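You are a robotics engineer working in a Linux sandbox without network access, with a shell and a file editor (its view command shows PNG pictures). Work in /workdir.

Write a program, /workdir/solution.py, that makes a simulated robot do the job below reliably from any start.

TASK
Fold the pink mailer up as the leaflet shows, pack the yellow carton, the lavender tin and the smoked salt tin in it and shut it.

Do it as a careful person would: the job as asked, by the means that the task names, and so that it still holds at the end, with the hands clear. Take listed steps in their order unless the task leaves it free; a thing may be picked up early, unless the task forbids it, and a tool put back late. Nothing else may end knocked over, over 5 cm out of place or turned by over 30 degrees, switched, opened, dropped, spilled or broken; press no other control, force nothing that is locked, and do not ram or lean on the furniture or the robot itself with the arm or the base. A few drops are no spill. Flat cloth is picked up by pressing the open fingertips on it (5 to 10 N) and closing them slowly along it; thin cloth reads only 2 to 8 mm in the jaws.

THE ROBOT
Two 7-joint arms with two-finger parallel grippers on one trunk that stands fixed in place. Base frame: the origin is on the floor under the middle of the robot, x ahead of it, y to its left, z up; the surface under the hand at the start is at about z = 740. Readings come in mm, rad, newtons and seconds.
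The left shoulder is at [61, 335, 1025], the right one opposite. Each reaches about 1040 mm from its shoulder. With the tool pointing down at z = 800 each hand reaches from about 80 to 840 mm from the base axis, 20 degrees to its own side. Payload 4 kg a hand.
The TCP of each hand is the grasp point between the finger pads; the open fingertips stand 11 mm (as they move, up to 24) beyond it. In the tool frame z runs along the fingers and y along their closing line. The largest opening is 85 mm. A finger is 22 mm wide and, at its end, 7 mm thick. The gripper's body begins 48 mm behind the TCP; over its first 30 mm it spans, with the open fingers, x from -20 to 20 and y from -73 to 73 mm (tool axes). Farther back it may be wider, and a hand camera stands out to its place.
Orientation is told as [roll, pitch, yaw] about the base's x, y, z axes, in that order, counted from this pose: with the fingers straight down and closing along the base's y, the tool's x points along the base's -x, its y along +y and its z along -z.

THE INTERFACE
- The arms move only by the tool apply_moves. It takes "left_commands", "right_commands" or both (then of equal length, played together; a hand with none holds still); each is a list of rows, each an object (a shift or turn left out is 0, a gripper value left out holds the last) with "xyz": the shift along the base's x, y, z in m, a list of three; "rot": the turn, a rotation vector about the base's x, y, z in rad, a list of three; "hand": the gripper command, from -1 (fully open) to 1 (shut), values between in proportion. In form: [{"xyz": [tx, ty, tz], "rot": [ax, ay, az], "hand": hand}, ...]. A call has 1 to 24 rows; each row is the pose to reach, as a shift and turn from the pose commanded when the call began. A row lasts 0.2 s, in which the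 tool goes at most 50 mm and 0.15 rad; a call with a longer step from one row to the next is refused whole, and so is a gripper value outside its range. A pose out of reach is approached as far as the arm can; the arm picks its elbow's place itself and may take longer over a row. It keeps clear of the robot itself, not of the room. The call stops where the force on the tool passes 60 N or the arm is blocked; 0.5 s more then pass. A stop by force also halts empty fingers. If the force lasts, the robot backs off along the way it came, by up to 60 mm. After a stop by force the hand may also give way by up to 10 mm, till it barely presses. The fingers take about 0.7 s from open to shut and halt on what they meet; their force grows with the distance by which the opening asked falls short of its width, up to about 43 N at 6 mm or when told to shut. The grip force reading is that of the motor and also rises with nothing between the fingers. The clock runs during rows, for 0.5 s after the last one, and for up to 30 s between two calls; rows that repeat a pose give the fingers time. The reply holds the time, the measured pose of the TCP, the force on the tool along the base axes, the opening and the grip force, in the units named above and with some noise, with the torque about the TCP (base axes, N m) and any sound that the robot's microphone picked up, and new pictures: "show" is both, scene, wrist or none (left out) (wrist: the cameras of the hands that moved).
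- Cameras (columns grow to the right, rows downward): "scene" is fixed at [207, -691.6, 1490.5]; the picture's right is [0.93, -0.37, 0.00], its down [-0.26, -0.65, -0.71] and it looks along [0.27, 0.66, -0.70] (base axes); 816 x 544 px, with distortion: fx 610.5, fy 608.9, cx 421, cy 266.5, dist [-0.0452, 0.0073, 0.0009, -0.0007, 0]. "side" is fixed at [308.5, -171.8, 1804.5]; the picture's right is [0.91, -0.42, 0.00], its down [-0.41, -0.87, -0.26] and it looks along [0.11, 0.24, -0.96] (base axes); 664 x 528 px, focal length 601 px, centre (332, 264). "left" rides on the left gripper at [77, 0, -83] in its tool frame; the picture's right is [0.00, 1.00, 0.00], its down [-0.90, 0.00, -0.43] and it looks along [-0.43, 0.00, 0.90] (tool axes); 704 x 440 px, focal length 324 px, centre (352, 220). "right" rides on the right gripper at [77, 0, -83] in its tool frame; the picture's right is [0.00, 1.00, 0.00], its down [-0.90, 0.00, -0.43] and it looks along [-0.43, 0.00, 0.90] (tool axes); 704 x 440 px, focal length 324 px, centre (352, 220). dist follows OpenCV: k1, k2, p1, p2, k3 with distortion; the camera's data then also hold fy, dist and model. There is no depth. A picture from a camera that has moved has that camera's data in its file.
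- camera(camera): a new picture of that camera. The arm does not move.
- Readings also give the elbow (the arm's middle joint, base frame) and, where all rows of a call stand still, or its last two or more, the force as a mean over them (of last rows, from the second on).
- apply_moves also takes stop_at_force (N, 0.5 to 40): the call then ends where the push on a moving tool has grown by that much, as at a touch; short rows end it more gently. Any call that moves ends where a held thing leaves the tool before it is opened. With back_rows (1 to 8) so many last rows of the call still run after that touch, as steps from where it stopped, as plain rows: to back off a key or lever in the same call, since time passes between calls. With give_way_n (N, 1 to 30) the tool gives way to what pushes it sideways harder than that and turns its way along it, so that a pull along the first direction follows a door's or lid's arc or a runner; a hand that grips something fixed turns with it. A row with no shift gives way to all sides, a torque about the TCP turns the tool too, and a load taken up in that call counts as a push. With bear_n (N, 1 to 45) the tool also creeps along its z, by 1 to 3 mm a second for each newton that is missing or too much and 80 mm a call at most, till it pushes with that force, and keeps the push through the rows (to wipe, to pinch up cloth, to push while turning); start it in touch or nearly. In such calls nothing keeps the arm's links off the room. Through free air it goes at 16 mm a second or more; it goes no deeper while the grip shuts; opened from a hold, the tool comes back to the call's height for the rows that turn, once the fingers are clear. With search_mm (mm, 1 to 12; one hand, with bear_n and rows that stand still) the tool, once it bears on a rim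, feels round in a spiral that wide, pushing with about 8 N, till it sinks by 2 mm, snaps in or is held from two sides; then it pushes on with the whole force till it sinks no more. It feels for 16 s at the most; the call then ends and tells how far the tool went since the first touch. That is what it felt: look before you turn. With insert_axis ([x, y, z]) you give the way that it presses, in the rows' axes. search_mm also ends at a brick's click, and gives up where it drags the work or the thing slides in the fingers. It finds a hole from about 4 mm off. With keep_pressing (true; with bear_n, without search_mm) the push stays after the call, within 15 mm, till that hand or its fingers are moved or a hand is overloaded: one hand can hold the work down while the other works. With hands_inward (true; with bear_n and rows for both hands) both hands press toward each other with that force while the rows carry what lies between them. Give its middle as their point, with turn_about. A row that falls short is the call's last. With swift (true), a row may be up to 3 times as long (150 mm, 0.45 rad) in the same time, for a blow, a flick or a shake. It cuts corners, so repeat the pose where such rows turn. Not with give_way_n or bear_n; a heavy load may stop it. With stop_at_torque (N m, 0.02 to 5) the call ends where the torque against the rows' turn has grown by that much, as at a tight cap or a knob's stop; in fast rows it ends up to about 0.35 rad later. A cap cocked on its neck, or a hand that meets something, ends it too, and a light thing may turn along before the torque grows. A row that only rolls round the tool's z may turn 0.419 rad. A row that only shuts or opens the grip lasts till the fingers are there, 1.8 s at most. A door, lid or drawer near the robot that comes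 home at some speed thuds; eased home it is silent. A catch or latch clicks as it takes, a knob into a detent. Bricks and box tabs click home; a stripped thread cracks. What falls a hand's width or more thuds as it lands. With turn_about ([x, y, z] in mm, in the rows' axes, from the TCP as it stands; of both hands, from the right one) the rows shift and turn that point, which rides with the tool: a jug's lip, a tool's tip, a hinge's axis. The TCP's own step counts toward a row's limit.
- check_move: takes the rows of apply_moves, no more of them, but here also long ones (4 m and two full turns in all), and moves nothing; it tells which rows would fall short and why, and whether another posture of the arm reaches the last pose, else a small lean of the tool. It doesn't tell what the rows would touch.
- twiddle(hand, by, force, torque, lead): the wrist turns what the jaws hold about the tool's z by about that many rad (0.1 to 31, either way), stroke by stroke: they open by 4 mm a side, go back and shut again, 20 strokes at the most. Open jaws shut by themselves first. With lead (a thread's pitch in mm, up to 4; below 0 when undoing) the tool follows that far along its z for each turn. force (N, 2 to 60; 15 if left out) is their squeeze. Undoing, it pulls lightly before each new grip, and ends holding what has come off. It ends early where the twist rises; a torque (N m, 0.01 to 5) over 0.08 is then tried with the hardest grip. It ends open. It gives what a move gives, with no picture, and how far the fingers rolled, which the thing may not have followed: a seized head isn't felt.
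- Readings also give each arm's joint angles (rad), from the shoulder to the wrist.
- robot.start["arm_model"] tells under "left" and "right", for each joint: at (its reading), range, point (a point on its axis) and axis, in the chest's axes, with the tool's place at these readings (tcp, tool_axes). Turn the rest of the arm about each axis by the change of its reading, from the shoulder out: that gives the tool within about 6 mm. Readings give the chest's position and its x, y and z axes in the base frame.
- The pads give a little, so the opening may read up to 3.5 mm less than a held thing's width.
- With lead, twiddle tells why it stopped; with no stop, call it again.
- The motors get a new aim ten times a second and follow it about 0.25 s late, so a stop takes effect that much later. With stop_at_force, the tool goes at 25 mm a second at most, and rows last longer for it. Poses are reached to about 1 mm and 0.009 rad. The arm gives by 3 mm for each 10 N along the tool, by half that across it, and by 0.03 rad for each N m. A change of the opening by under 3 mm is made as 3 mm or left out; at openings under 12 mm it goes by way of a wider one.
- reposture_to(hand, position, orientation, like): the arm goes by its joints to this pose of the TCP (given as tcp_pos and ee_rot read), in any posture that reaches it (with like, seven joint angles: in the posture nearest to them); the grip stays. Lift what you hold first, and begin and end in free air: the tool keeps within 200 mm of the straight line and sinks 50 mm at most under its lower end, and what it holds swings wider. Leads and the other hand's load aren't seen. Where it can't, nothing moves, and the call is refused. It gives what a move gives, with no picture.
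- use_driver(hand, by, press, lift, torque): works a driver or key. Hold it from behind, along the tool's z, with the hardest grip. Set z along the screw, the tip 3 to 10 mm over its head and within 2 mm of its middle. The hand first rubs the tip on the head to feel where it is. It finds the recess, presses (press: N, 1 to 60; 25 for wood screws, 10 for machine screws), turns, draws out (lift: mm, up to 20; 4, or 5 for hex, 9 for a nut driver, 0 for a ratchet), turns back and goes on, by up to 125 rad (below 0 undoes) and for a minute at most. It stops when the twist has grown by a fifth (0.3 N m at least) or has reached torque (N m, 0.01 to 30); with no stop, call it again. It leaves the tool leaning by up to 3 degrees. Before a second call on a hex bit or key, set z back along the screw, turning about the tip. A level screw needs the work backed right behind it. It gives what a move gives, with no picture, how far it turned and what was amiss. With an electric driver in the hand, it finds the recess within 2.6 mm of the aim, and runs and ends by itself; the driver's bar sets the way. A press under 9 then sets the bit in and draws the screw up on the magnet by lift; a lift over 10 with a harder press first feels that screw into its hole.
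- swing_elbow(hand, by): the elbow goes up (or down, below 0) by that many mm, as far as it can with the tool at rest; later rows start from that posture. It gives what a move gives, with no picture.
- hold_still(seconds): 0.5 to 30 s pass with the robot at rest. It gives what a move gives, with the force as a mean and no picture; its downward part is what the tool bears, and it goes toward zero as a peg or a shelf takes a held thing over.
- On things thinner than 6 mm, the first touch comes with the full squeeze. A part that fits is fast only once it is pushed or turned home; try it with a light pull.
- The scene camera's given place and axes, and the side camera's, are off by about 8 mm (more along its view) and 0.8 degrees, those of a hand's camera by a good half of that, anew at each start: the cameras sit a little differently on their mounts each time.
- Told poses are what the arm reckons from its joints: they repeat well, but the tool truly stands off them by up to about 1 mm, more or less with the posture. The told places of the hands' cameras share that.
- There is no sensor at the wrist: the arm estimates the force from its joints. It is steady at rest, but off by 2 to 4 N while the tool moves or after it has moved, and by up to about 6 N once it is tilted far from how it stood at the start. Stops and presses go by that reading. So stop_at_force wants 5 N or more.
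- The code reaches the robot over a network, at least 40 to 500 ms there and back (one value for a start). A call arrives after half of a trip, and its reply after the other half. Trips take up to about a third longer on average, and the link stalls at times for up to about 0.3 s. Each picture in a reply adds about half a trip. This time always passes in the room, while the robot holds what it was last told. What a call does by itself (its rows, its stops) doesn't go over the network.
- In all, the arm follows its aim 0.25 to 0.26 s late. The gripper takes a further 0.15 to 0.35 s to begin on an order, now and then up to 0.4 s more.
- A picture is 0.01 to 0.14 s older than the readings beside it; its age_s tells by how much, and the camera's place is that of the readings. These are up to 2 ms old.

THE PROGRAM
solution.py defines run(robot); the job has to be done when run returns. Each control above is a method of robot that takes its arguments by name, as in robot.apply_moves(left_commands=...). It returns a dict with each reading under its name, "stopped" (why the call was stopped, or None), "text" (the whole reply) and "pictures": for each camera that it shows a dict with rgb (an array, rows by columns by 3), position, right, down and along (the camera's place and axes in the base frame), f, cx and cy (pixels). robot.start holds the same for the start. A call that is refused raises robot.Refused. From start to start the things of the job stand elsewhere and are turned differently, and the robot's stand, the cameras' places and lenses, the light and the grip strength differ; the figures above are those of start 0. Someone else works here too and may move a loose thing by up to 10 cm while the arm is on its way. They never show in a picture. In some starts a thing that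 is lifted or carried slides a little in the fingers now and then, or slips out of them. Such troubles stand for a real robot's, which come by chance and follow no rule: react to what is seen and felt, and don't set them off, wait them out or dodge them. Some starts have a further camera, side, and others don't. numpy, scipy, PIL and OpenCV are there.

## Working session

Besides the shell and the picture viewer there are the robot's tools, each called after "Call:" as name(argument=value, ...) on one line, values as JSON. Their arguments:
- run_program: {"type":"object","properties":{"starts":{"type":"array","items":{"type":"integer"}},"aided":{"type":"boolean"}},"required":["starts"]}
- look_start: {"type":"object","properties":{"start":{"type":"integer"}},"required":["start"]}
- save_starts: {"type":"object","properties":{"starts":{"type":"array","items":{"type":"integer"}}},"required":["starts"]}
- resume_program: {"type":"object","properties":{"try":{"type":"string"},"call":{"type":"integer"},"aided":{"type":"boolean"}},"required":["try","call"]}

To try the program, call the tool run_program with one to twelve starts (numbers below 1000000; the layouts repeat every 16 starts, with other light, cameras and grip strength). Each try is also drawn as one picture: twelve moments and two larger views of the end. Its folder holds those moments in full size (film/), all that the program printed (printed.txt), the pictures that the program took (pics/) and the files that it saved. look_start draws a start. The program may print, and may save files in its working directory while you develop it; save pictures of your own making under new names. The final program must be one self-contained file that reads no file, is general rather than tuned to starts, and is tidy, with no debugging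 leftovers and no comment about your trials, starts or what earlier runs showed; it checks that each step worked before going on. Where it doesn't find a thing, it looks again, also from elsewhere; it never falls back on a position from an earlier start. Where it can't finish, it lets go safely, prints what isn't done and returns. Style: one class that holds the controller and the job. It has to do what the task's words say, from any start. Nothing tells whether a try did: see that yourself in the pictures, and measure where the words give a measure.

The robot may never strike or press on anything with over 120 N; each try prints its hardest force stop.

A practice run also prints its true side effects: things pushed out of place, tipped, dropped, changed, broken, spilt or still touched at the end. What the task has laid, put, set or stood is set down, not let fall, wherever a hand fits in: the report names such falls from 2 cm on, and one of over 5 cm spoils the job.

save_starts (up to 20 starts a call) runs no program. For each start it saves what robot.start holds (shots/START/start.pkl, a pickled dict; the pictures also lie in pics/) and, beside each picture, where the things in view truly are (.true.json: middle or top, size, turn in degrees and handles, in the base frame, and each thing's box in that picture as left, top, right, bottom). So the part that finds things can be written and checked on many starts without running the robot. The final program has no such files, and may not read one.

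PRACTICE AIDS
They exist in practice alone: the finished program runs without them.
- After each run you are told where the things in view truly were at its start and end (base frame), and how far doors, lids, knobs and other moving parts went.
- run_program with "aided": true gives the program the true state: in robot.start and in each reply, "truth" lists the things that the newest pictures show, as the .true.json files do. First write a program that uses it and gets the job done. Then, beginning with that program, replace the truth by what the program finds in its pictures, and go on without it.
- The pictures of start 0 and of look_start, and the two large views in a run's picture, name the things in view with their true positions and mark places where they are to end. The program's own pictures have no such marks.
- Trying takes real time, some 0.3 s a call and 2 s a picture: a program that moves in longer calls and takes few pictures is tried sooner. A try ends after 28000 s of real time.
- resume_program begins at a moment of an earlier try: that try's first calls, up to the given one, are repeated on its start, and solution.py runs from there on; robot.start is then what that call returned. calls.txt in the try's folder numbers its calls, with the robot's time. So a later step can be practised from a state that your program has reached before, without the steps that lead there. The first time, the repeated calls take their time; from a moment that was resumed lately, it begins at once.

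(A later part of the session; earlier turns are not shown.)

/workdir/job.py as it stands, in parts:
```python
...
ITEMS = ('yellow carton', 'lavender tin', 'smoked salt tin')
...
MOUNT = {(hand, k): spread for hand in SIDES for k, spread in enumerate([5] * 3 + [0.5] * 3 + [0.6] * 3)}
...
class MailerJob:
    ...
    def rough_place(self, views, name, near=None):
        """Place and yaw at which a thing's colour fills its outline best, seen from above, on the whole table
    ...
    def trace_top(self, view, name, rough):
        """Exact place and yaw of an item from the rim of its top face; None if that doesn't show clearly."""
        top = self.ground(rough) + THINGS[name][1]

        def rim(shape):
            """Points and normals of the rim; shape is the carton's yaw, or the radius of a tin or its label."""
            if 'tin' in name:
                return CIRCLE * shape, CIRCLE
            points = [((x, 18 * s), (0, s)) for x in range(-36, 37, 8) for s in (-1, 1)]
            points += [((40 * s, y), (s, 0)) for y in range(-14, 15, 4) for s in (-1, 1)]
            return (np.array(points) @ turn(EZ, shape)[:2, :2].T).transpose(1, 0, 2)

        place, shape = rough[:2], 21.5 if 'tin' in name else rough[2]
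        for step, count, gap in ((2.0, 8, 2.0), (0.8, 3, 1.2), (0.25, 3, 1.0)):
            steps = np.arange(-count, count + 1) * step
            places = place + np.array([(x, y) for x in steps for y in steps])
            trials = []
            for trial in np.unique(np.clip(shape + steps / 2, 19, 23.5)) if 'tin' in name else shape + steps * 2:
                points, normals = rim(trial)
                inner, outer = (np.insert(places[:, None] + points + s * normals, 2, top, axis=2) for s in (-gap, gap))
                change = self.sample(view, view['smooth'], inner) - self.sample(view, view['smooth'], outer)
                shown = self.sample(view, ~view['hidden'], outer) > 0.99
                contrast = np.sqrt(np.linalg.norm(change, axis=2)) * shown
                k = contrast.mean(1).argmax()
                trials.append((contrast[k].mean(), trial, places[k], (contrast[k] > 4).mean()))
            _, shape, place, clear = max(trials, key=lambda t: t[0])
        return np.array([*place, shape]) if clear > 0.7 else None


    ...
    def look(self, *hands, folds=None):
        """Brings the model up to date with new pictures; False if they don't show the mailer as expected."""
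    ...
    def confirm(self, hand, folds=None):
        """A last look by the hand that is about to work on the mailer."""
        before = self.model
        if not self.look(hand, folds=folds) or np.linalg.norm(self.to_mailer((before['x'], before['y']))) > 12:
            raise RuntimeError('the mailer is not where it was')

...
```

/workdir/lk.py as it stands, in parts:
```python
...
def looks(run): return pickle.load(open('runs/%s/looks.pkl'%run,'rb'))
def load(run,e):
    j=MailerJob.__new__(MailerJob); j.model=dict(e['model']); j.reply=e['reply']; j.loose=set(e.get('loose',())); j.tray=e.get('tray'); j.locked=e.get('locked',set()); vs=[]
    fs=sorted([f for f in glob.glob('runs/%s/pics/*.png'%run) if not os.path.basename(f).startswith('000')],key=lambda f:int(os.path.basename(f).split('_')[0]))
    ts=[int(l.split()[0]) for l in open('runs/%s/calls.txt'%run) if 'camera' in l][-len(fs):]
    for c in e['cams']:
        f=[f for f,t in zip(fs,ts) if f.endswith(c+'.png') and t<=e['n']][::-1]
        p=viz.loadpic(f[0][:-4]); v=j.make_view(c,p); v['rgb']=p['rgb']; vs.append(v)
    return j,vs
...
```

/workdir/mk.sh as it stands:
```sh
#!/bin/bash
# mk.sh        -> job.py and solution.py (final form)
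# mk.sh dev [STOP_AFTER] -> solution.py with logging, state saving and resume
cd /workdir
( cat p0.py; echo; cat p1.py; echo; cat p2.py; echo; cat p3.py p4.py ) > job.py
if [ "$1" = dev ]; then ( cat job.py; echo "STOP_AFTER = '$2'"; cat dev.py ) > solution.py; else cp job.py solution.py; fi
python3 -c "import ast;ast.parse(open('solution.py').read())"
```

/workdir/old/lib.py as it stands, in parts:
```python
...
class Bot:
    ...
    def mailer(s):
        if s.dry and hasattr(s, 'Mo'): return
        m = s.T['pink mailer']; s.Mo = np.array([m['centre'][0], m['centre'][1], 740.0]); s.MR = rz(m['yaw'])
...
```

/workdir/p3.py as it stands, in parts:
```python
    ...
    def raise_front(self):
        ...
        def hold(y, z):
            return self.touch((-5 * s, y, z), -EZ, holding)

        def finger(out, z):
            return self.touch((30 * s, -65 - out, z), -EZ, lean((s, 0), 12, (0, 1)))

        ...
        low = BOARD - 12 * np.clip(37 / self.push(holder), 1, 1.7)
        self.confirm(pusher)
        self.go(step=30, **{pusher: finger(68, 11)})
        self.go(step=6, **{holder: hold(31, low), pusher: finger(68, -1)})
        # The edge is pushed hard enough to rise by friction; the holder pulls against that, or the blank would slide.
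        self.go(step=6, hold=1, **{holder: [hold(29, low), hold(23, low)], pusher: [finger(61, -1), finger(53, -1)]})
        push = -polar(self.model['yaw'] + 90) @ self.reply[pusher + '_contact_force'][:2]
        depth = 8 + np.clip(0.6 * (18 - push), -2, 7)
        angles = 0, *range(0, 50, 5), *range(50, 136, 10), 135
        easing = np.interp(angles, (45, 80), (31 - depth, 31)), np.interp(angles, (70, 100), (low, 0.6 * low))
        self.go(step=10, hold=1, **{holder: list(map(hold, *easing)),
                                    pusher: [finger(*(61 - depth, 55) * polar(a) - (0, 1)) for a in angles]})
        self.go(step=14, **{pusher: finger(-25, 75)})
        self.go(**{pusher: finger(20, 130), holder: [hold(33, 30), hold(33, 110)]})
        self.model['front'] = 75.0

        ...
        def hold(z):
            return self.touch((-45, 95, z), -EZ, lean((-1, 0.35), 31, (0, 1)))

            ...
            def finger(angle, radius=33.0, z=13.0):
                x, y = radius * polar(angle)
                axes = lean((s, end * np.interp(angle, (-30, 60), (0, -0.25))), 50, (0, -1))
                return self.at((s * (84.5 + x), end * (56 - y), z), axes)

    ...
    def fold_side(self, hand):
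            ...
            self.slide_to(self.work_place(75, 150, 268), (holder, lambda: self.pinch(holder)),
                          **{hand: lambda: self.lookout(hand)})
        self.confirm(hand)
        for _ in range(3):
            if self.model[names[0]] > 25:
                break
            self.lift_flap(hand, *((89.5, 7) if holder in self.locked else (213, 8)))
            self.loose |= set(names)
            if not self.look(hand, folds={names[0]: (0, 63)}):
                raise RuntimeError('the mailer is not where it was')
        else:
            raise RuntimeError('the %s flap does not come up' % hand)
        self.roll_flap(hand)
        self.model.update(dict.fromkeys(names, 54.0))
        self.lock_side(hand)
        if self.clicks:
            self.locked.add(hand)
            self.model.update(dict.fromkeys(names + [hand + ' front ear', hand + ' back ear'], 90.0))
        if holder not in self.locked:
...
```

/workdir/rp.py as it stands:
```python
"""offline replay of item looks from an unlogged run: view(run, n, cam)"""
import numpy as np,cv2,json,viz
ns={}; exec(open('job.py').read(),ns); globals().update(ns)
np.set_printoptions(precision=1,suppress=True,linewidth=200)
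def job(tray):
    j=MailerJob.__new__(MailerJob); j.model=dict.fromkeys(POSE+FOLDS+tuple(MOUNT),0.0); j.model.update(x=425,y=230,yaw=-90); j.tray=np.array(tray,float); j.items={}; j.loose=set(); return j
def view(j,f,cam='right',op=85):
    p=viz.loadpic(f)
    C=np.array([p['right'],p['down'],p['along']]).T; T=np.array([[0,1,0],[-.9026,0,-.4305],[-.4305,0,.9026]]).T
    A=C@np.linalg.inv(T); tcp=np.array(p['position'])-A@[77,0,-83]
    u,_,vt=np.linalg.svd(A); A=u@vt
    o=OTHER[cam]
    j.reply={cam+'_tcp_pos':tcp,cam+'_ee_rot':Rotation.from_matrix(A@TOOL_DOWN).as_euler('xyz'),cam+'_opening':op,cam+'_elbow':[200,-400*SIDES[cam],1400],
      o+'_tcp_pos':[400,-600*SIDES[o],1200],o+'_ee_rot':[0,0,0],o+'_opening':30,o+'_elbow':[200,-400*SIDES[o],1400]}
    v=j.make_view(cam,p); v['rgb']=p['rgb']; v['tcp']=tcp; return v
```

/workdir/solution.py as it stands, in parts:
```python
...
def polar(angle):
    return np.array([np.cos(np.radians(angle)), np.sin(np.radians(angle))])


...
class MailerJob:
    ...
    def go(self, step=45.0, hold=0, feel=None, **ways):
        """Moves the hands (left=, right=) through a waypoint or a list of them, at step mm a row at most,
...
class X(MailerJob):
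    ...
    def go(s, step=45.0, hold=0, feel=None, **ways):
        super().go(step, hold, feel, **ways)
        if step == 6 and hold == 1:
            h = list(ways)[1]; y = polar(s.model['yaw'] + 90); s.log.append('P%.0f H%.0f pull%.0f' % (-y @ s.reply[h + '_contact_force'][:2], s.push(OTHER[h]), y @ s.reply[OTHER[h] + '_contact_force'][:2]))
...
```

View /workdir/v/a.png

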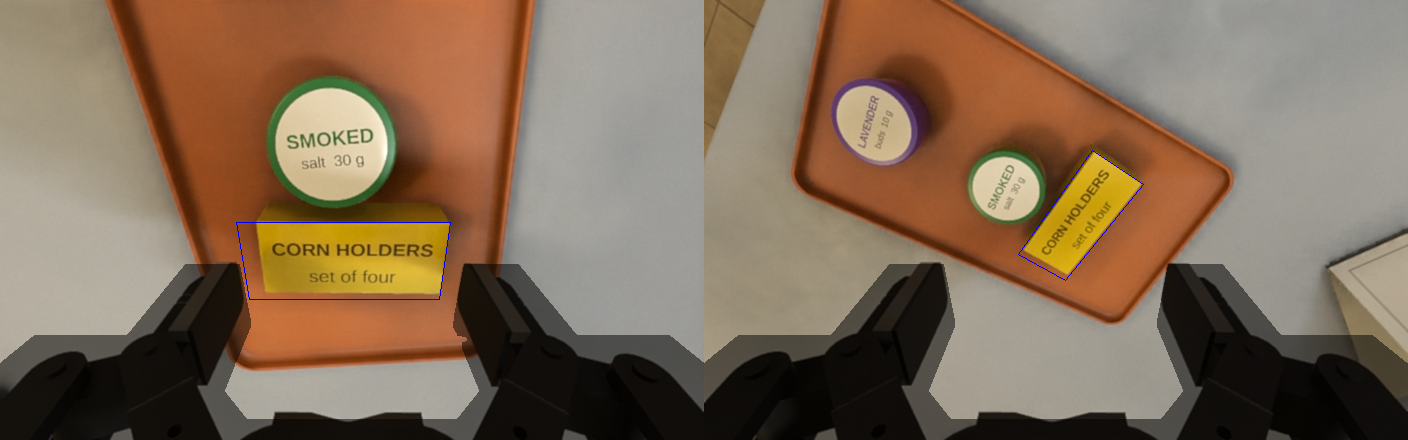

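```bash
cd /workdir; python3 - <<'EOF'
s=open('p3.py').read()
old="""            if not self.look(hand, folds={names[0]: (0, 63)}):
                raise RuntimeError('the mailer is not where it was')
"""
assert old in s
s=s.replace(old,"            self.confirm(hand, {names[0]: (0, 63)})\n")
open('p3.py','w').write(s)
s=open('p2.py').read()
s=s.replace('"""A last look by the hand that is about to work on the mailer."""','"""A last look by the hand that is about to work on the mailer, which has to lie where it was."""')
open('p2.py','w').write(s)
EOF
./mk.sh dev; awk 'length>120' job.py; cat dev.py | head -60
```

```text
import glob, pickle, time
np.set_printoptions(precision=1, suppress=True, linewidth=200)
NAMES = {'front': 'front wall', 'back': 'back wall', 'lid': 'lid', 'tuck': 'tuck flap', **{'%s %s' % (s, a): '%s %s' % (s, b) for s in SIDES for a, b in (('front ear', 'front ear'), ('back ear', 'back ear'), ('outer', 'outer wall'), ('top', 'wall top'), ('inner', 'inner wall'), ('wing', 'lid wing'))}}
def short(k): return k if ' ' not in k else ''.join(w[0] for w in k.split())
class Stop(Exception): pass
class Dev(MailerJob):
    def __init__(s, robot):
        s.T = {}; s.n = 0; s.skip = None; s.looks = []; s.out = open('log.txt', 'a') if not getattr(robot, 'dry', 0) is True else None
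        super().__init__(robot); s.note(robot.start)
        if robot.start['clock'] > 1:
            for f in sorted(glob.glob('/workdir/runs/*/state_*.pkl'))[::-1]:
                if abs(float(f.split('_')[-1][:-4]) - robot.start['clock']) > 2.5: continue
                d = pickle.load(open(f, 'rb'))
                if all(np.linalg.norm(np.array(d['reply'][h + '_tcp_pos']) - robot.start[h + '_tcp_pos']) < 1.5 for h in SIDES):
                    d.pop('reply'); s.__dict__.update(d); s.saved = set(s.loose), dict(s.model); print('resumed', f, s.skip); break
            else: raise Stop('no state')
    def say(s, *a):
        if s.out: print('[%d %.0fs]' % (s.n, s.reply['clock']), *a, file=s.out, flush=True)
    def note(s, r):
        tr = r.get('truth') or []
        if isinstance(tr, dict): tr = tr.get('things', tr)
        for t in tr: s.T[t['name']] = t
    def take(s, r):
        super().take(r); s.n += 1; s.note(r)
        if r.get('stopped'): s.say('STOP', r['stopped'][:110])
        for l in r['text'].splitlines():
            if l.startswith('heard') or 'out of reach' in l: s.say(l[:130])
    def tip(s, h):
        p, R = s.tool_pose(h); p = p + R[:, 2] * tip_length(min(s.gap(h), 85)); return np.array([*s.to_mailer(p), p[2] - TABLE])
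    def go(s, step=45.0, hold=0, feel=None, **ways):
        try: super().go(step, hold, feel, **ways)
        finally: s.say('  go', *['%s %s F%s o%.1f' % (h[0].upper(), s.tip(h), turn(EZ, -s.model['yaw']) @ s.reply[h + '_contact_force'], s.gap(h)) for h in SIDES])
    def true(s):
        if 'pink mailer' not in s.T: return {}
        m = s.T['pink mailer']; out = dict(x=m['centre'][0], y=m['centre'][1], yaw=m['yaw'])
        out.update({k: s.T['pink mailer ' + n]['now'] for k, n in NAMES.items() if 'pink mailer ' + n in s.T}); return out
    def state(s, m):
        t = s.true(); f = lambda k: '%s=%.0f' % (short(k), m[k]) + ('(%.0f)' % t[k] if k in t and abs(t[k] - m[k]) > (1.5 if k in POSE else 3) else '')
        return ' '.join(f(k) for k in POSE + FOLDS if k in POSE or abs(m[k]) > 0.5 or abs(t.get(k, 0)) > 3)
    def fit_mailer(s, views, model, folds):
        t0 = time.process_time(); m, sup = super().fit_mailer(views, model, folds)
        s.say('LOOK', ''.join(v['name'][0] for v in views), 'sup %.2f cpu %.1f' % (sup, time.process_time() - t0), s.state(m)); s.sup = sup
        s.looks.append(dict(n=s.n, cams=[v['name'] for v in views], model=dict(model), folds=folds, loose=set(s.loose), fit=dict(m), sup=sup, true=s.true(), reply={k: v for k, v in s.reply.items() if k not in ('pictures', 'text', 'truth')}))
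        pickle.dump(s.looks, open('looks.pkl', 'wb')); return m, sup
    def spot_item(s, name, hand='right'):
        ok = super().spot_item(name, hand); t = s.T.get(name)
        s.say('SPOT', name, ok, s.items[name], t and (t['centre'], t['yaw'], t['tilt']))
        s.looks.append(dict(n=s.n, cams=[hand], model=dict(s.model), item=name, place=s.items[name], tray=s.tray, true=t, reply={k: v for k, v in s.reply.items() if k not in ('pictures', 'text', 'truth')}))
        pickle.dump(s.looks, open('looks.pkl', 'wb')); return ok
    def survey(s):
        if s.skip: return
        super().survey(); s.say('survey', s.state(s.model), s.items, s.span)
    def attempt(s, what, action, done, folds=None):
        if s.skip and s.skip != what: return
        if s.skip: s.loose, s.model = s.saved
        s.skip = what; s.say('=====', what); n0 = s.n; count = [0]
        if s.out: pickle.dump({k: ({a: b for a, b in v.items() if a != 'pictures'} if k == 'reply' else v) for k, v in s.__dict__.items() if k not in ('robot', 'out', 'looks')}, open('state_%.1f.pkl' % s.reply['clock'], 'wb'))
        s.skip = None; before = s.model.copy()
        def counted(): count[0] += 1; action()
        try: super().attempt(what, counted, done, folds)
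```

Call:
run_program(starts=[131], aided=true)

```text
start 131: the program ran to its end; ended at 525 s after 269 calls; force stops 0; side effects: none; picture: runs/076_start131/film.png
truly, at the start (base frame, mm): pink mailer middle [416.0, 162.0, 741.0], turned -83.0 degrees; yellow carton middle [493.0, -188.0, 755.0], turned 102.0 degrees; pink mailer inside top [420.0, 163.0, 743.0], turned -83.0 degrees; lavender tin middle [337.0, -221.0, 756.0], turned 102.0 degrees; smoked salt tin middle [415.0, -205.0, 756.0], turned 102.0 degrees; pink mailer back wall middle [500.0, 173.0, 741.0], turned to -0.0 degrees (shut 90.0, open 0.0); pink mailer lid middle [583.0, 183.0, 741.0], turned to -0.0 degrees (shut 90.0, open 0.0); pink mailer right back ear middle [512.0, 65.0, 741.0], turned to 0.0 degrees (shut 90.0, open 0.0); pink mailer right lid wing middle [595.0, 85.0, 741.0], turned to 0.0 degrees (shut 90.0, open 0.0); pink mailer left back ear middle [485.0, 281.0, 741.0], turned to 0.0 degrees (shut 90.0, open 0.0); pink mailer left lid wing middle [570.0, 282.0, 741.0], turned to 0.0 degrees (shut 90.0, open 0.0); pink mailer right outer wall middle [431.0, 44.0, 741.0], turned to -0.0 degrees (shut 90.0, open 0.0); pink mailer tuck flap middle [661.0, 193.0, 741.0], turned to -0.0 degrees (shut 90.0, open 0.0); pink mailer right wall top middle [436.0, 11.0, 741.0], turned to 0.0 degrees (shut 90.0, open 0.0); pink mailer left outer wall middle [401.0, 280.0, 741.0], turned to -0.0 degrees (shut 90.0, open 0.0); orange prep tray middle [417.0, -204.0, 745.0], turned 102.0 degrees
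truly, at the end (base frame, mm): pink mailer middle [422.0, 230.0, 741.0], turned -90.0 degrees; yellow carton middle [398.0, 229.0, 754.0], turned 90.0 degrees; pink mailer inside top [426.0, 230.0, 743.0], turned -90.0 degrees; lavender tin middle [442.0, 275.0, 755.0], turned 151.0 degrees; smoked salt tin middle [444.0, 211.0, 755.0], turned 112.0 degrees; pink mailer left wall top middle [422.0, 315.0, 802.0], turned to 92.9 degrees (shut 90.0, open 0.0); pink mailer right wall top middle [423.0, 145.0, 803.0], turned to 90.3 degrees (shut 90.0, open 0.0); pink mailer left outer wall middle [422.0, 319.0, 772.0], turned to 89.6 degrees (shut 90.0, open 0.0); pink mailer right outer wall middle [423.0, 142.0, 772.0], turned to 89.5 degrees (shut 90.0, open 0.0); pink mailer right lid wing middle [424.0, 153.0, 778.0], turned to 89.0 degrees (shut 90.0, open 0.0); pink mailer left lid wing middle [423.0, 305.0, 778.0], turned to 95.5 degrees (shut 90.0, open 0.0); pink mailer left front ear middle [391.0, 315.0, 771.0], turned to 89.5 degrees (shut 90.0, open 0.0); pink mailer left inner wall middle [422.0, 312.0, 772.0], turned to 86.5 degrees (shut 90.0, open 0.0); pink mailer right front ear middle [392.0, 145.0, 771.0], turned to 89.5 degrees (shut 90.0, open 0.0); pink mailer right inner wall middle [423.0, 149.0, 772.0], turned to 89.0 degrees (shut 90.0, open 0.0); pink mailer left back ear middle [451.0, 316.0, 770.0], turned to 89.5 degrees (shut 90.0, open 0.0)
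truly, parts that move: pink mailer back wall turns from 90 (shut) to 0 (open) degrees: -0 at the start, -0.1 to 163.7 on the way, 91.2 at the end; pink mailer lid turns from 90 (shut) to 0 (open) degrees: -0 at the start, -2.4 to 91.3 on the way, 91.3 at the end; pink mailer right back ear turns from 90 (shut) to 0 (open) degrees: 0 at the start, -78.8 to 164.2 on the way, 89.5 at the end; pink mailer right lid wing turns from 90 (shut) to 0 (open) degrees: 0 at the start, -0.3 to 164 on the way, 89 at the end; pink mailer left back ear turns from 90 (shut) to 0 (open) degrees: 0 at the start, -78.8 to 157.9 on the way, 89.5 at the end; pink mailer left lid wing turns from 90 (shut) to 0 (open) degrees: 0 at the start, 0 to 163.4 on the way, 95.5 at the end; pink mailer right outer wall turns from 90 (shut) to 0 (open) degrees: -0 at the start, -0 to 90.5 on the way, 89.5 at the end; pink mailer tuck flap turns from 90 (shut) to 0 (open) degrees: -0 at the start, -0 to 123.2 on the way, 88.3 at the end
The mailer is folded, packed and shut.
```

```bash
cd /workdir; grep -E "SPOT|=====|STOP|survey" runs/076_start131/log.txt | cut -c1-200; python3 - <<'EOF'
import pickle,numpy as np
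L=pickle.load(open('/workdir/runs/076_start131/looks.pkl','rb'))
m=L[-1]['model']; print({h:np.round([m[h,k] for k in range(9)],1) for h in ('left','right')})
EOF
```

```text
[11 16s] survey x=416 y=161 yaw=-83 {'yellow carton': array([ 496., -192.,  105.]), 'lavender tin': array([ 340., -224.,    0.]), 'smoked salt tin': array([ 416., -204.,    0.])} (np.float64(291.12282
[11 16s] ===== raising the front wall
[23 38s] ===== raising the back wall
[41 74s] ===== setting the back wall
[55 108s] STOP stopped in row 2 (right hand): the held thing left the tool; the commanded pose is now the measured one
[59 111s] ===== setting the front wall
[67 136s] STOP stopped in row 2 (left hand): the held thing left the tool; the commanded pose is now the measured one
[71 138s] ===== folding the right ears
[82 168s] STOP stopped in row 2 (left hand): the held thing left the tool; the commanded pose is now the measured one
[86 173s] ===== folding the left ears
[97 202s] STOP stopped in row 3 (right hand): the held thing left the tool; the commanded pose is now the measured one
[101 206s] ===== folding the right wall
[132 275s] ===== folding the left wall
[158 326s] ===== packing the yellow carton
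[160 331s] SPOT yellow carton True [ 493.5 -189.2  102.1] ([493.0, -188.0, 755.0], 102.0, 0)
[162 336s] SPOT yellow carton True [ 492.9 -189.2  102.1] ([493.0, -188.0, 755.0], 102.0, 0)
[177 356s] SPOT yellow carton True [400.3 229.   90.1] ([400.0, 230.0, 754.0], 90.0, 0)
[177 356s] ===== packing the lavender tin
[179 359s] SPOT lavender tin True [ 336.8 -221.8   20.2] ([337.0, -221.0, 756.0], 102.0, 0)
[181 360s] SPOT lavender tin True [ 337.4 -222.3   20.2] ([337.0, -221.0, 756.0], 102.0, 0)
[196 380s] SPOT lavender tin True [444.9 248.1  20.1] ([445.0, 249.0, 755.0], 152.0, 0)
[196 380s] ===== making room for the second tin
[204 393s] SPOT lavender tin True [444.2 275.6  20.1] ([444.0, 277.0, 755.0], 151.0, 0)
[204 393s] ===== packing the smoked salt tin
[206 397s] SPOT smoked salt tin True [ 415.1 -205.4   20.2] ([415.0, -205.0, 756.0], 102.0, 0)
[208 398s] SPOT smoked salt tin True [ 415.6 -205.7   20.2] ([415.0, -205.0, 756.0], 102.0, 0)
[223 418s] SPOT smoked salt tin True [446.  210.8  20.2] ([446.0, 211.0, 755.0], 112.0, 0)
[223 418s] ===== folding the left wing
[233 444s] ===== folding the tuck flap
[242 467s] ===== folding the right wing
[253 494s] ===== shutting the lid
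{'left': array([ 1.5, -1.4,  1.2, -0.1, -0. , -0.1,  0.3, -0.7,  0.2]), 'right': array([ 0.8,  4.8, -8.5,  0.1,  0.1,  0.3, -0.3,  0.7,  0.4])}
```

```bash
cd /workdir; cat > t4.py <<'EOF'
import re,pickle,glob
src=open('job.py').read().replace("        return np.array([*place, shape]) if clear > 0.7 else None","        self.dbg=(round(clear,2))\n        return np.array([*place, shape]) if clear > 0.7 else None")
import rp
from rp import *
ns={}; exec(src,ns); rp.MailerJob=ns['MailerJob']
m=pickle.load(open('/workdir/runs/076_start131/looks.pkl','rb'))[-1]['model']
for n in (202,204,207,209,211,213,215,238,240,242):
    j=job([417,-204,102]); j.model.update({k:m[k] for k in MOUNT}); v=view(j,'runs/066_start131/pics/%d_right'%n); out=[]
    for name in ITEMS:
        r=j.rough_place([v],name,np.array([463,-191,97.])); out+=[None if r is None else (r,j.trace_top(v,name,r),j.dbg)]
    print(n,v['tcp'],*out)
EOF
python3 t4.py | sed 's/array//g; s/np.float64//g'
```

```text
202 [410.3  68.  909.9] None None None
204 [ 496.3 -193.6  860.8] (([ 491., -187.,  100.]), ([ 493.8, -189. ,  102.1]), (1.0)) (([ 347., -223.,    0.]), None, (0.61)) (([ 411., -207.,    0.]), ([ 415. , -205.8,   20.4]), (1.0))
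207 [ 494.5 -190.6  792.5] (([ 463., -191.,   95.]), ([ 462.8, -192.2,   96.1]), (1.0)) None (([ 415., -207.,    0.]), ([ 414.9, -205.8,   20.1]), (0.72))
209 [ 463.3 -193.8  860.2] (([ 463., -191.,   95.]), ([ 462.4, -192.1,   96.6]), (1.0)) None (([ 415., -207.,    0.]), ([ 414.8, -205.3,   20.2]), (1.0))
211 [ 463.4 -193.4  791.9] (([ 467., -191.,   95.]), ([ 462.4, -191.9,   96.6]), (1.0)) None (([ 419., -207.,    0.]), ([ 415. , -205.6,   20.1]), (1.0))
213 [ 443.5 -193.8  860.2] (([ 463., -195.,   95.]), ([ 462.4, -191.8,   96.6]), (1.0)) (([ 335., -227.,    0.]), ([ 336.4, -222.2,   20.1]), (1.0)) (([ 415., -207.,    0.]), ([ 415. , -205.6,   20.2]), (1.0))
215 [ 463.6 -193.2  792.3] (([ 467., -191.,   95.]), ([ 462.4, -192.2,   96.6]), (1.0)) None (([ 419., -207.,    0.]), ([ 415. , -205.6,   20.1]), (1.0))
238 [ 456.1 -197.7  860.4] (([ 459., -191.,   95.]), ([ 463. , -192.1,   96.6]), (1.0)) (([ 331., -223.,    0.]), ([ 335.9, -222.4,   20.5]), (1.0)) (([ 411., -207.,    0.]), ([ 414.8, -205.6,   20.2]), (1.0))
240 [ 463.9 -192.7  791.9] (([ 467., -191.,   95.]), ([ 462.7, -191.9,   96.6]), (1.0)) None (([ 419., -207.,    0.]), ([ 415. , -205.6,   20.2]), (1.0))
242 [ 440.  -197.4  860.3] (([ 463., -195.,   95.]), ([ 462.8, -191.8,   96.6]), (1.0)) (([ 335., -223.,    0.]), ([ 336.8, -222.2,   20.2]), (1.0)) (([ 415., -211.,    0.]), ([ 415.2, -205.6,   20.2]), (1.0))
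```

```bash
cd /workdir; python3 - <<'EOF'
s=open('p3.py').read()
old=s[s.index("        angles = 0, *range(0, 50, 5)"):s.index("        self.go(step=14, **{pusher: finger(-25, 75)})")]
new='''        # The fingertip rides on the edge all the way over; the holder eases off as the wall comes up.
        angles = 0, *range(0, 50, 5), *range(50, 136, 10), 135
        easing = [hold(np.interp(a, (45, 80), (31 - depth, 31)), np.interp(a, (70, 100), (low, 0.6 * low)))
                  for a in angles]
        riding = [finger(*((61 - depth, 55) * polar(a) - (0, 1))) for a in angles]
        self.go(step=10, hold=1, **{holder: easing, pusher: riding})
'''
s=s.replace(old,new)
open('p3.py','w').write(s)
EOF
./mk.sh; sed -n '/def raise_front/,/def lid_edge/p' solution.py; awk 'length>120' solution.py; python3 -m pyflakes solution.py 2>&1 | head; grep -n -i -E "trial|start [0-9]|debug|open\(|pickle" solution.py; wc -l solution.py; cp solution.py old/final_v4.py
```

```text
    def raise_front(self):
        """One hand holds the floor down; a finger of the other lifts the front wall by its edge and
        pushes it over."""
        pusher = 'right' if self.model['yaw'] > -115 else 'left'
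        holder, s = OTHER[pusher], SIDES[pusher]
        holding = turn(EZ, -self.model['yaw']) @ lean((0, s), 30, (-1, 0))

        def hold(y, z):
            return self.touch((-5 * s, y, z), -EZ, holding)

        def finger(out, z):
            return self.touch((30 * s, -65 - out, z), -EZ, lean((s, 0), 12, (0, 1)))

        self.go(**{holder: [self.aim[holder], hold(33, 40)], pusher: [finger(68, 130), finger(68, 110)]})
        self.press(holder, hold(33, BOARD - 12))
        low = BOARD - 12 * np.clip(37 / self.push(holder), 1, 1.7)
        self.confirm(pusher)
        self.go(step=30, **{pusher: finger(68, 11)})
        self.go(step=6, **{holder: hold(31, low), pusher: finger(68, -1)})
        # The edge is pushed hard enough to rise by friction; the holder pulls against that, or the blank would slide.
        self.go(step=6, hold=1, **{holder: [hold(29, low), hold(23, low)], pusher: [finger(61, -1), finger(53, -1)]})
        push = -polar(self.model['yaw'] + 90) @ self.reply[pusher + '_contact_force'][:2]
        depth = 8 + np.clip(0.6 * (18 - push), -2, 7)
        # The fingertip rides on the edge all the way over; the holder eases off as the wall comes up.
        angles = 0, *range(0, 50, 5), *range(50, 136, 10), 135
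        easing = [hold(np.interp(a, (45, 80), (31 - depth, 31)), np.interp(a, (70, 100), (low, 0.6 * low)))
                  for a in angles]
        riding = [finger(*((61 - depth, 55) * polar(a) - (0, 1))) for a in angles]
        self.go(step=10, hold=1, **{holder: easing, pusher: riding})
        self.go(step=14, **{pusher: finger(-25, 75)})
        self.go(**{pusher: finger(20, 130), holder: [hold(33, 30), hold(33, 110)]})
        self.model['front'] = 75.0

    def lid_edge(self, back):
python3.13: No module named pyflakes
315:                        trial = {**model, key: model[key] + change}
316:                        score = self.overlap(views, trial)
318:                            model, best = trial, score
370:            def misfit(trial):
371:                rots, shifts = panel_frames(trial)
376:                    errors.append(((self.project(view, points, trial) - pixels) * normals).sum(1))
394:            trial = {**model, name: angle}
395:            return (self.edge_support(views, trial, 6)[1] - 0.45).sum() + self.overlap(views, trial) / 40
451:            trials = []
452:            for trial in np.unique(np.clip(shape + steps / 2, 19, 23.5)) if 'tin' in name else shape + steps * 2:
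453:                points, normals = rim(trial)
459:                trials.append((contrast[k].mean(), trial, places[k], (contrast[k] > 4).mean()))
460:            _, shape, place, clear = max(trials, key=lambda t: t[0])
1376 solution.py
```

Call:
run_program(starts=[144,145,146,147,148,149,150,151,152,153,154,155])

```text
start 144: the program ran to its end; ended at 532 s after 267 calls; force stops 0; side effects: none; picture: runs/077_start144/film.png
truly, at the start (base frame, mm): pink mailer middle [374.0, 140.0, 741.0], turned -60.0 degrees; yellow carton middle [477.0, -216.0, 755.0], turned 172.0 degrees; pink mailer inside top [377.0, 142.0, 743.0], turned -60.0 degrees; lavender tin middle [456.0, -375.0, 756.0], turned 172.0 degrees; smoked salt tin middle [467.0, -296.0, 756.0], turned 172.0 degrees; pink mailer right back ear middle [500.0, 86.0, 741.0], turned to 0.0 degrees (shut 90.0, open 0.0); pink mailer right lid wing middle [569.0, 136.0, 741.0], turned to 0.0 degrees (shut 90.0, open 0.0); pink mailer right wall top middle [449.0, 7.0, 741.0], turned to 0.0 degrees (shut 90.0, open 0.0); pink mailer right outer wall middle [432.0, 36.0, 741.0], turned to -0.0 degrees (shut 90.0, open 0.0); pink mailer right inner wall middle [465.0, -22.0, 741.0], turned to 0.0 degrees (shut 90.0, open 0.0); pink mailer back wall middle [447.0, 181.0, 741.0], turned to -0.0 degrees (shut 90.0, open 0.0); orange prep tray middle [467.0, -294.0, 745.0], turned 172.0 degrees; pink mailer lid middle [519.0, 222.0, 741.0], turned to -0.0 degrees (shut 90.0, open 0.0); mailer leaflet middle [807.0, 179.0, 873.0], turned -78.0 degrees; pink mailer tuck flap middle [588.0, 261.0, 741.0], turned to -0.0 degrees (shut 90.0, open 0.0); pink mailer right front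 ear middle [355.0, 4.0, 741.0], turned to -0.0 degrees (shut 90.0, open 0.0)
truly, at the end (base frame, mm): pink mailer middle [424.0, 230.0, 741.0], turned -89.0 degrees; yellow carton middle [400.0, 230.0, 754.0], turned -90.0 degrees; pink mailer inside top [428.0, 230.0, 743.0], turned -89.0 degrees; lavender tin middle [447.0, 276.0, 755.0], turned 171.0 degrees; smoked salt tin middle [448.0, 210.0, 755.0], turned 171.0 degrees; pink mailer right wall top middle [425.0, 145.0, 803.0], turned to 89.5 degrees (shut 90.0, open 0.0); pink mailer left wall top middle [423.0, 316.0, 802.0], turned to 92.9 degrees (shut 90.0, open 0.0); pink mailer right outer wall middle [425.0, 142.0, 772.0], turned to 89.5 degrees (shut 90.0, open 0.0); pink mailer right lid wing middle [426.0, 153.0, 778.0], turned to 89.0 degrees (shut 90.0, open 0.0); pink mailer left outer wall middle [423.0, 319.0, 772.0], turned to 89.6 degrees (shut 90.0, open 0.0); pink mailer left lid wing middle [424.0, 308.0, 778.0], turned to 89.0 degrees (shut 90.0, open 0.0); pink mailer right front ear middle [395.0, 145.0, 771.0], turned to 89.5 degrees (shut 90.0, open 0.0); pink mailer right inner wall middle [425.0, 149.0, 773.0], turned to 89.9 degrees (shut 90.0, open 0.0); pink mailer left front ear middle [393.0, 315.0, 771.0], turned to 89.5 degrees (shut 90.0, open 0.0); pink mailer left inner wall middle [423.0, 312.0, 772.0], turned to 86.4 degrees (shut 90.0, open 0.0); pink mailer right back ear middle [455.0, 146.0, 770.0], turned to 89.5 degrees (shut 90.0, open 0.0)
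truly, parts that move: pink mailer right back ear turns from 90 (shut) to 0 (open) degrees: 0 at the start, -78.8 to 158.5 on the way, 89.5 at the end; pink mailer right lid wing turns from 90 (shut) to 0 (open) degrees: 0 at the start, -0.2 to 164.1 on the way, 89 at the end; pink mailer right wall top turns from 90 (shut) to 0 (open) degrees: 0 at the start, -0.7 to 98.4 on the way, 89.5 at the end; pink mailer right outer wall turns from 90 (shut) to 0 (open) degrees: -0 at the start, -0 to 90.5 on the way, 89.5 at the end; pink mailer right inner wall turns from 90 (shut) to 0 (open) degrees: 0 at the start, 0 to 111.1 on the way, 89.9 at the end; pink mailer back wall turns from 90 (shut) to 0 (open) degrees: -0 at the start, -0.1 to 163.7 on the way, 91.2 at the end; pink mailer lid turns from 90 (shut) to 0 (open) degrees: -0 at the start, -2 to 91.3 on the way, 91.3 at the end; pink mailer tuck flap turns from 90 (shut) to 0 (open) degrees: -0 at the start, -0 to 124.5 on the way, 88.3 at the end
The mailer is folded, packed and shut.

start 145: the program ran to its end; ended at 557 s after 266 calls; force stops 0; side effects: none; picture: runs/077_start145/film.png
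truly, at the start (base frame, mm): pink mailer middle [446.0, 102.0, 741.0], turned -86.0 degrees; yellow carton middle [746.0, -187.0, 755.0], turned 111.0 degrees; pink mailer inside top [450.0, 102.0, 743.0], turned -86.0 degrees; lavender tin middle [596.0, -244.0, 756.0], turned 111.0 degrees; smoked salt tin middle [671.0, -215.0, 756.0], turned 111.0 degrees; pink mailer left outer wall middle [437.0, 220.0, 741.0], turned to -0.0 degrees (shut 90.0, open 0.0); pink mailer right inner wall middle [460.0, -84.0, 741.0], turned to 0.0 degrees (shut 90.0, open 0.0); pink mailer left front ear middle [355.0, 204.0, 741.0], turned to -0.0 degrees (shut 90.0, open 0.0); pink mailer front wall middle [362.0, 95.0, 741.0], turned to 0.0 degrees (shut 90.0, open 0.0); pink mailer left wall top middle [435.0, 254.0, 741.0], turned to 0.0 degrees (shut 90.0, open 0.0); pink mailer left back ear middle [521.0, 216.0, 741.0], turned to 0.0 degrees (shut 90.0, open 0.0); pink mailer back wall middle [531.0, 108.0, 741.0], turned to -0.0 degrees (shut 90.0, open 0.0); orange prep tray middle [673.0, -215.0, 745.0], turned 111.0 degrees; pink mailer right wall top middle [458.0, -51.0, 741.0], turned to 0.0 degrees (shut 90.0, open 0.0); pink mailer left inner wall middle [432.0, 287.0, 741.0], turned to 0.0 degrees (shut 90.0, open 0.0); pink mailer right outer wall middle [455.0, -17.0, 741.0], turned to -0.0 degrees (shut 90.0, open 0.0)
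truly, at the end (base frame, mm): pink mailer middle [423.0, 233.0, 741.0], turned -90.0 degrees; yellow carton middle [398.0, 235.0, 754.0], turned -91.0 degrees; pink mailer inside top [427.0, 233.0, 743.0], turned -90.0 degrees; lavender tin middle [445.0, 280.0, 755.0], turned 113.0 degrees; smoked salt tin middle [446.0, 215.0, 755.0], turned 111.0 degrees; pink mailer right wall top middle [422.0, 148.0, 803.0], turned to 90.3 degrees (shut 90.0, open 0.0); pink mailer left wall top middle [423.0, 318.0, 802.0], turned to 92.7 degrees (shut 90.0, open 0.0); pink mailer right outer wall middle [422.0, 144.0, 772.0], turned to 89.5 degrees (shut 90.0, open 0.0); pink mailer left outer wall middle [423.0, 321.0, 772.0], turned to 89.6 degrees (shut 90.0, open 0.0); pink mailer right lid wing middle [423.0, 155.0, 778.0], turned to 89.0 degrees (shut 90.0, open 0.0); pink mailer left lid wing middle [424.0, 310.0, 778.0], turned to 89.0 degrees (shut 90.0, open 0.0); pink mailer left front ear middle [393.0, 318.0, 771.0], turned to 89.5 degrees (shut 90.0, open 0.0); pink mailer right front ear middle [392.0, 148.0, 771.0], turned to 89.5 degrees (shut 90.0, open 0.0); pink mailer right inner wall middle [422.0, 151.0, 772.0], turned to 89.0 degrees (shut 90.0, open 0.0); pink mailer left inner wall middle [423.0, 314.0, 772.0], turned to 86.6 degrees (shut 90.0, open 0.0); pink mailer right back ear middle [452.0, 148.0, 770.0], turned to 89.5 degrees (shut 90.0, open 0.0)
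truly, parts that move: pink mailer left outer wall turns from 90 (shut) to 0 (open) degrees: -0 at the start, -0 to 90.4 on the way, 89.6 at the end; pink mailer right inner wall turns from 90 (shut) to 0 (open) degrees: 0 at the start, 0 to 109.7 on the way, 89 at the end; pink mailer left front ear turns from 90 (shut) to 0 (open) degrees: -0 at the start, -70.4 to 158.9 on the way, 89.5 at the end; pink mailer front wall turns from 90 (shut) to 0 (open) degrees: 0 at the start, 0 to 160.3 on the way, 89.3 at the end; pink mailer left wall top turns from 90 (shut) to 0 (open) degrees: 0 at the start, -0.6 to 98.8 on the way, 92.7 at the end; pink mailer left back ear turns from 90 (shut) to 0 (open) degrees: 0 at the start, -78.8 to 159.2 on the way, 89.5 at the end; pink mailer back wall turns from 90 (shut) to 0 (open) degrees: -0 at the start, -0.1 to 163.7 on the way, 91.1 at the end; pink mailer right wall top turns from 90 (shut) to 0 (open) degrees: 0 at the start, -0.7 to 98.7 on the way, 90.3 at the end
The mailer is folded, packed and shut.

start 146: the program ran to its end; ended at 566 s after 266 calls; force stops 0; side effects: none; picture: runs/077_start146/film.png
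truly, at the start (base frame, mm): pink mailer middle [370.0, 316.0, 741.0], turned -135.0 degrees; yellow carton middle [416.0, -217.0, 755.0], turned 20.0 degrees; pink mailer inside top [373.0, 314.0, 743.0], turned -135.0 degrees; lavender tin middle [362.0, -66.0, 756.0], turned 20.0 degrees; smoked salt tin middle [389.0, -142.0, 756.0], turned 20.0 degrees; orange prep tray middle [390.0, -143.0, 745.0], turned 20.0 degrees; pink mailer right lid wing middle [419.0, 128.0, 741.0], turned to 0.0 degrees (shut 90.0, open 0.0); pink mailer tuck flap middle [545.0, 142.0, 741.0], turned to -0.0 degrees (shut 90.0, open 0.0); pink mailer back wall middle [430.0, 257.0, 741.0], turned to -0.0 degrees (shut 90.0, open 0.0); pink mailer left back ear middle [506.0, 335.0, 741.0], turned to 0.0 degrees (shut 90.0, open 0.0); pink mailer left outer wall middle [455.0, 401.0, 741.0], turned to -0.0 degrees (shut 90.0, open 0.0); pink mailer lid middle [489.0, 198.0, 741.0], turned to -0.0 degrees (shut 90.0, open 0.0); pink mailer right back ear middle [352.0, 181.0, 741.0], turned to 0.0 degrees (shut 90.0, open 0.0); pink mailer left wall top middle [479.0, 425.0, 741.0], turned to 0.0 degrees (shut 90.0, open 0.0); pink mailer left lid wing middle [559.0, 268.0, 741.0], turned to 0.0 degrees (shut 90.0, open 0.0); pink mailer front wall middle [311.0, 376.0, 741.0], turned to 0.0 degrees (shut 90.0, open 0.0)
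truly, at the end (base frame, mm): pink mailer middle [426.0, 232.0, 741.0], turned -91.0 degrees; yellow carton middle [404.0, 234.0, 754.0], turned 89.0 degrees; pink mailer inside top [430.0, 232.0, 743.0], turned -91.0 degrees; lavender tin middle [450.0, 279.0, 755.0], turned 17.0 degrees; smoked salt tin middle [449.0, 213.0, 755.0], turned 19.0 degrees; pink mailer right wall top middle [424.0, 147.0, 802.0], turned to 90.8 degrees (shut 90.0, open 0.0); pink mailer left wall top middle [427.0, 317.0, 802.0], turned to 92.8 degrees (shut 90.0, open 0.0); pink mailer right outer wall middle [424.0, 144.0, 772.0], turned to 89.5 degrees (shut 90.0, open 0.0); pink mailer left outer wall middle [427.0, 321.0, 772.0], turned to 89.6 degrees (shut 90.0, open 0.0); pink mailer right lid wing middle [425.0, 155.0, 778.0], turned to 90.0 degrees (shut 90.0, open 0.0); pink mailer left lid wing middle [428.0, 310.0, 778.0], turned to 89.0 degrees (shut 90.0, open 0.0); pink mailer left front ear middle [396.0, 318.0, 771.0], turned to 89.5 degrees (shut 90.0, open 0.0); pink mailer right front ear middle [394.0, 148.0, 771.0], turned to 89.5 degrees (shut 90.0, open 0.0); pink mailer right inner wall middle [424.0, 151.0, 772.0], turned to 88.6 degrees (shut 90.0, open 0.0); pink mailer left inner wall middle [427.0, 314.0, 772.0], turned to 86.6 degrees (shut 90.0, open 0.0); pink mailer right back ear middle [454.0, 147.0, 770.0], turned to 89.5 degrees (shut 90.0, open 0.0)
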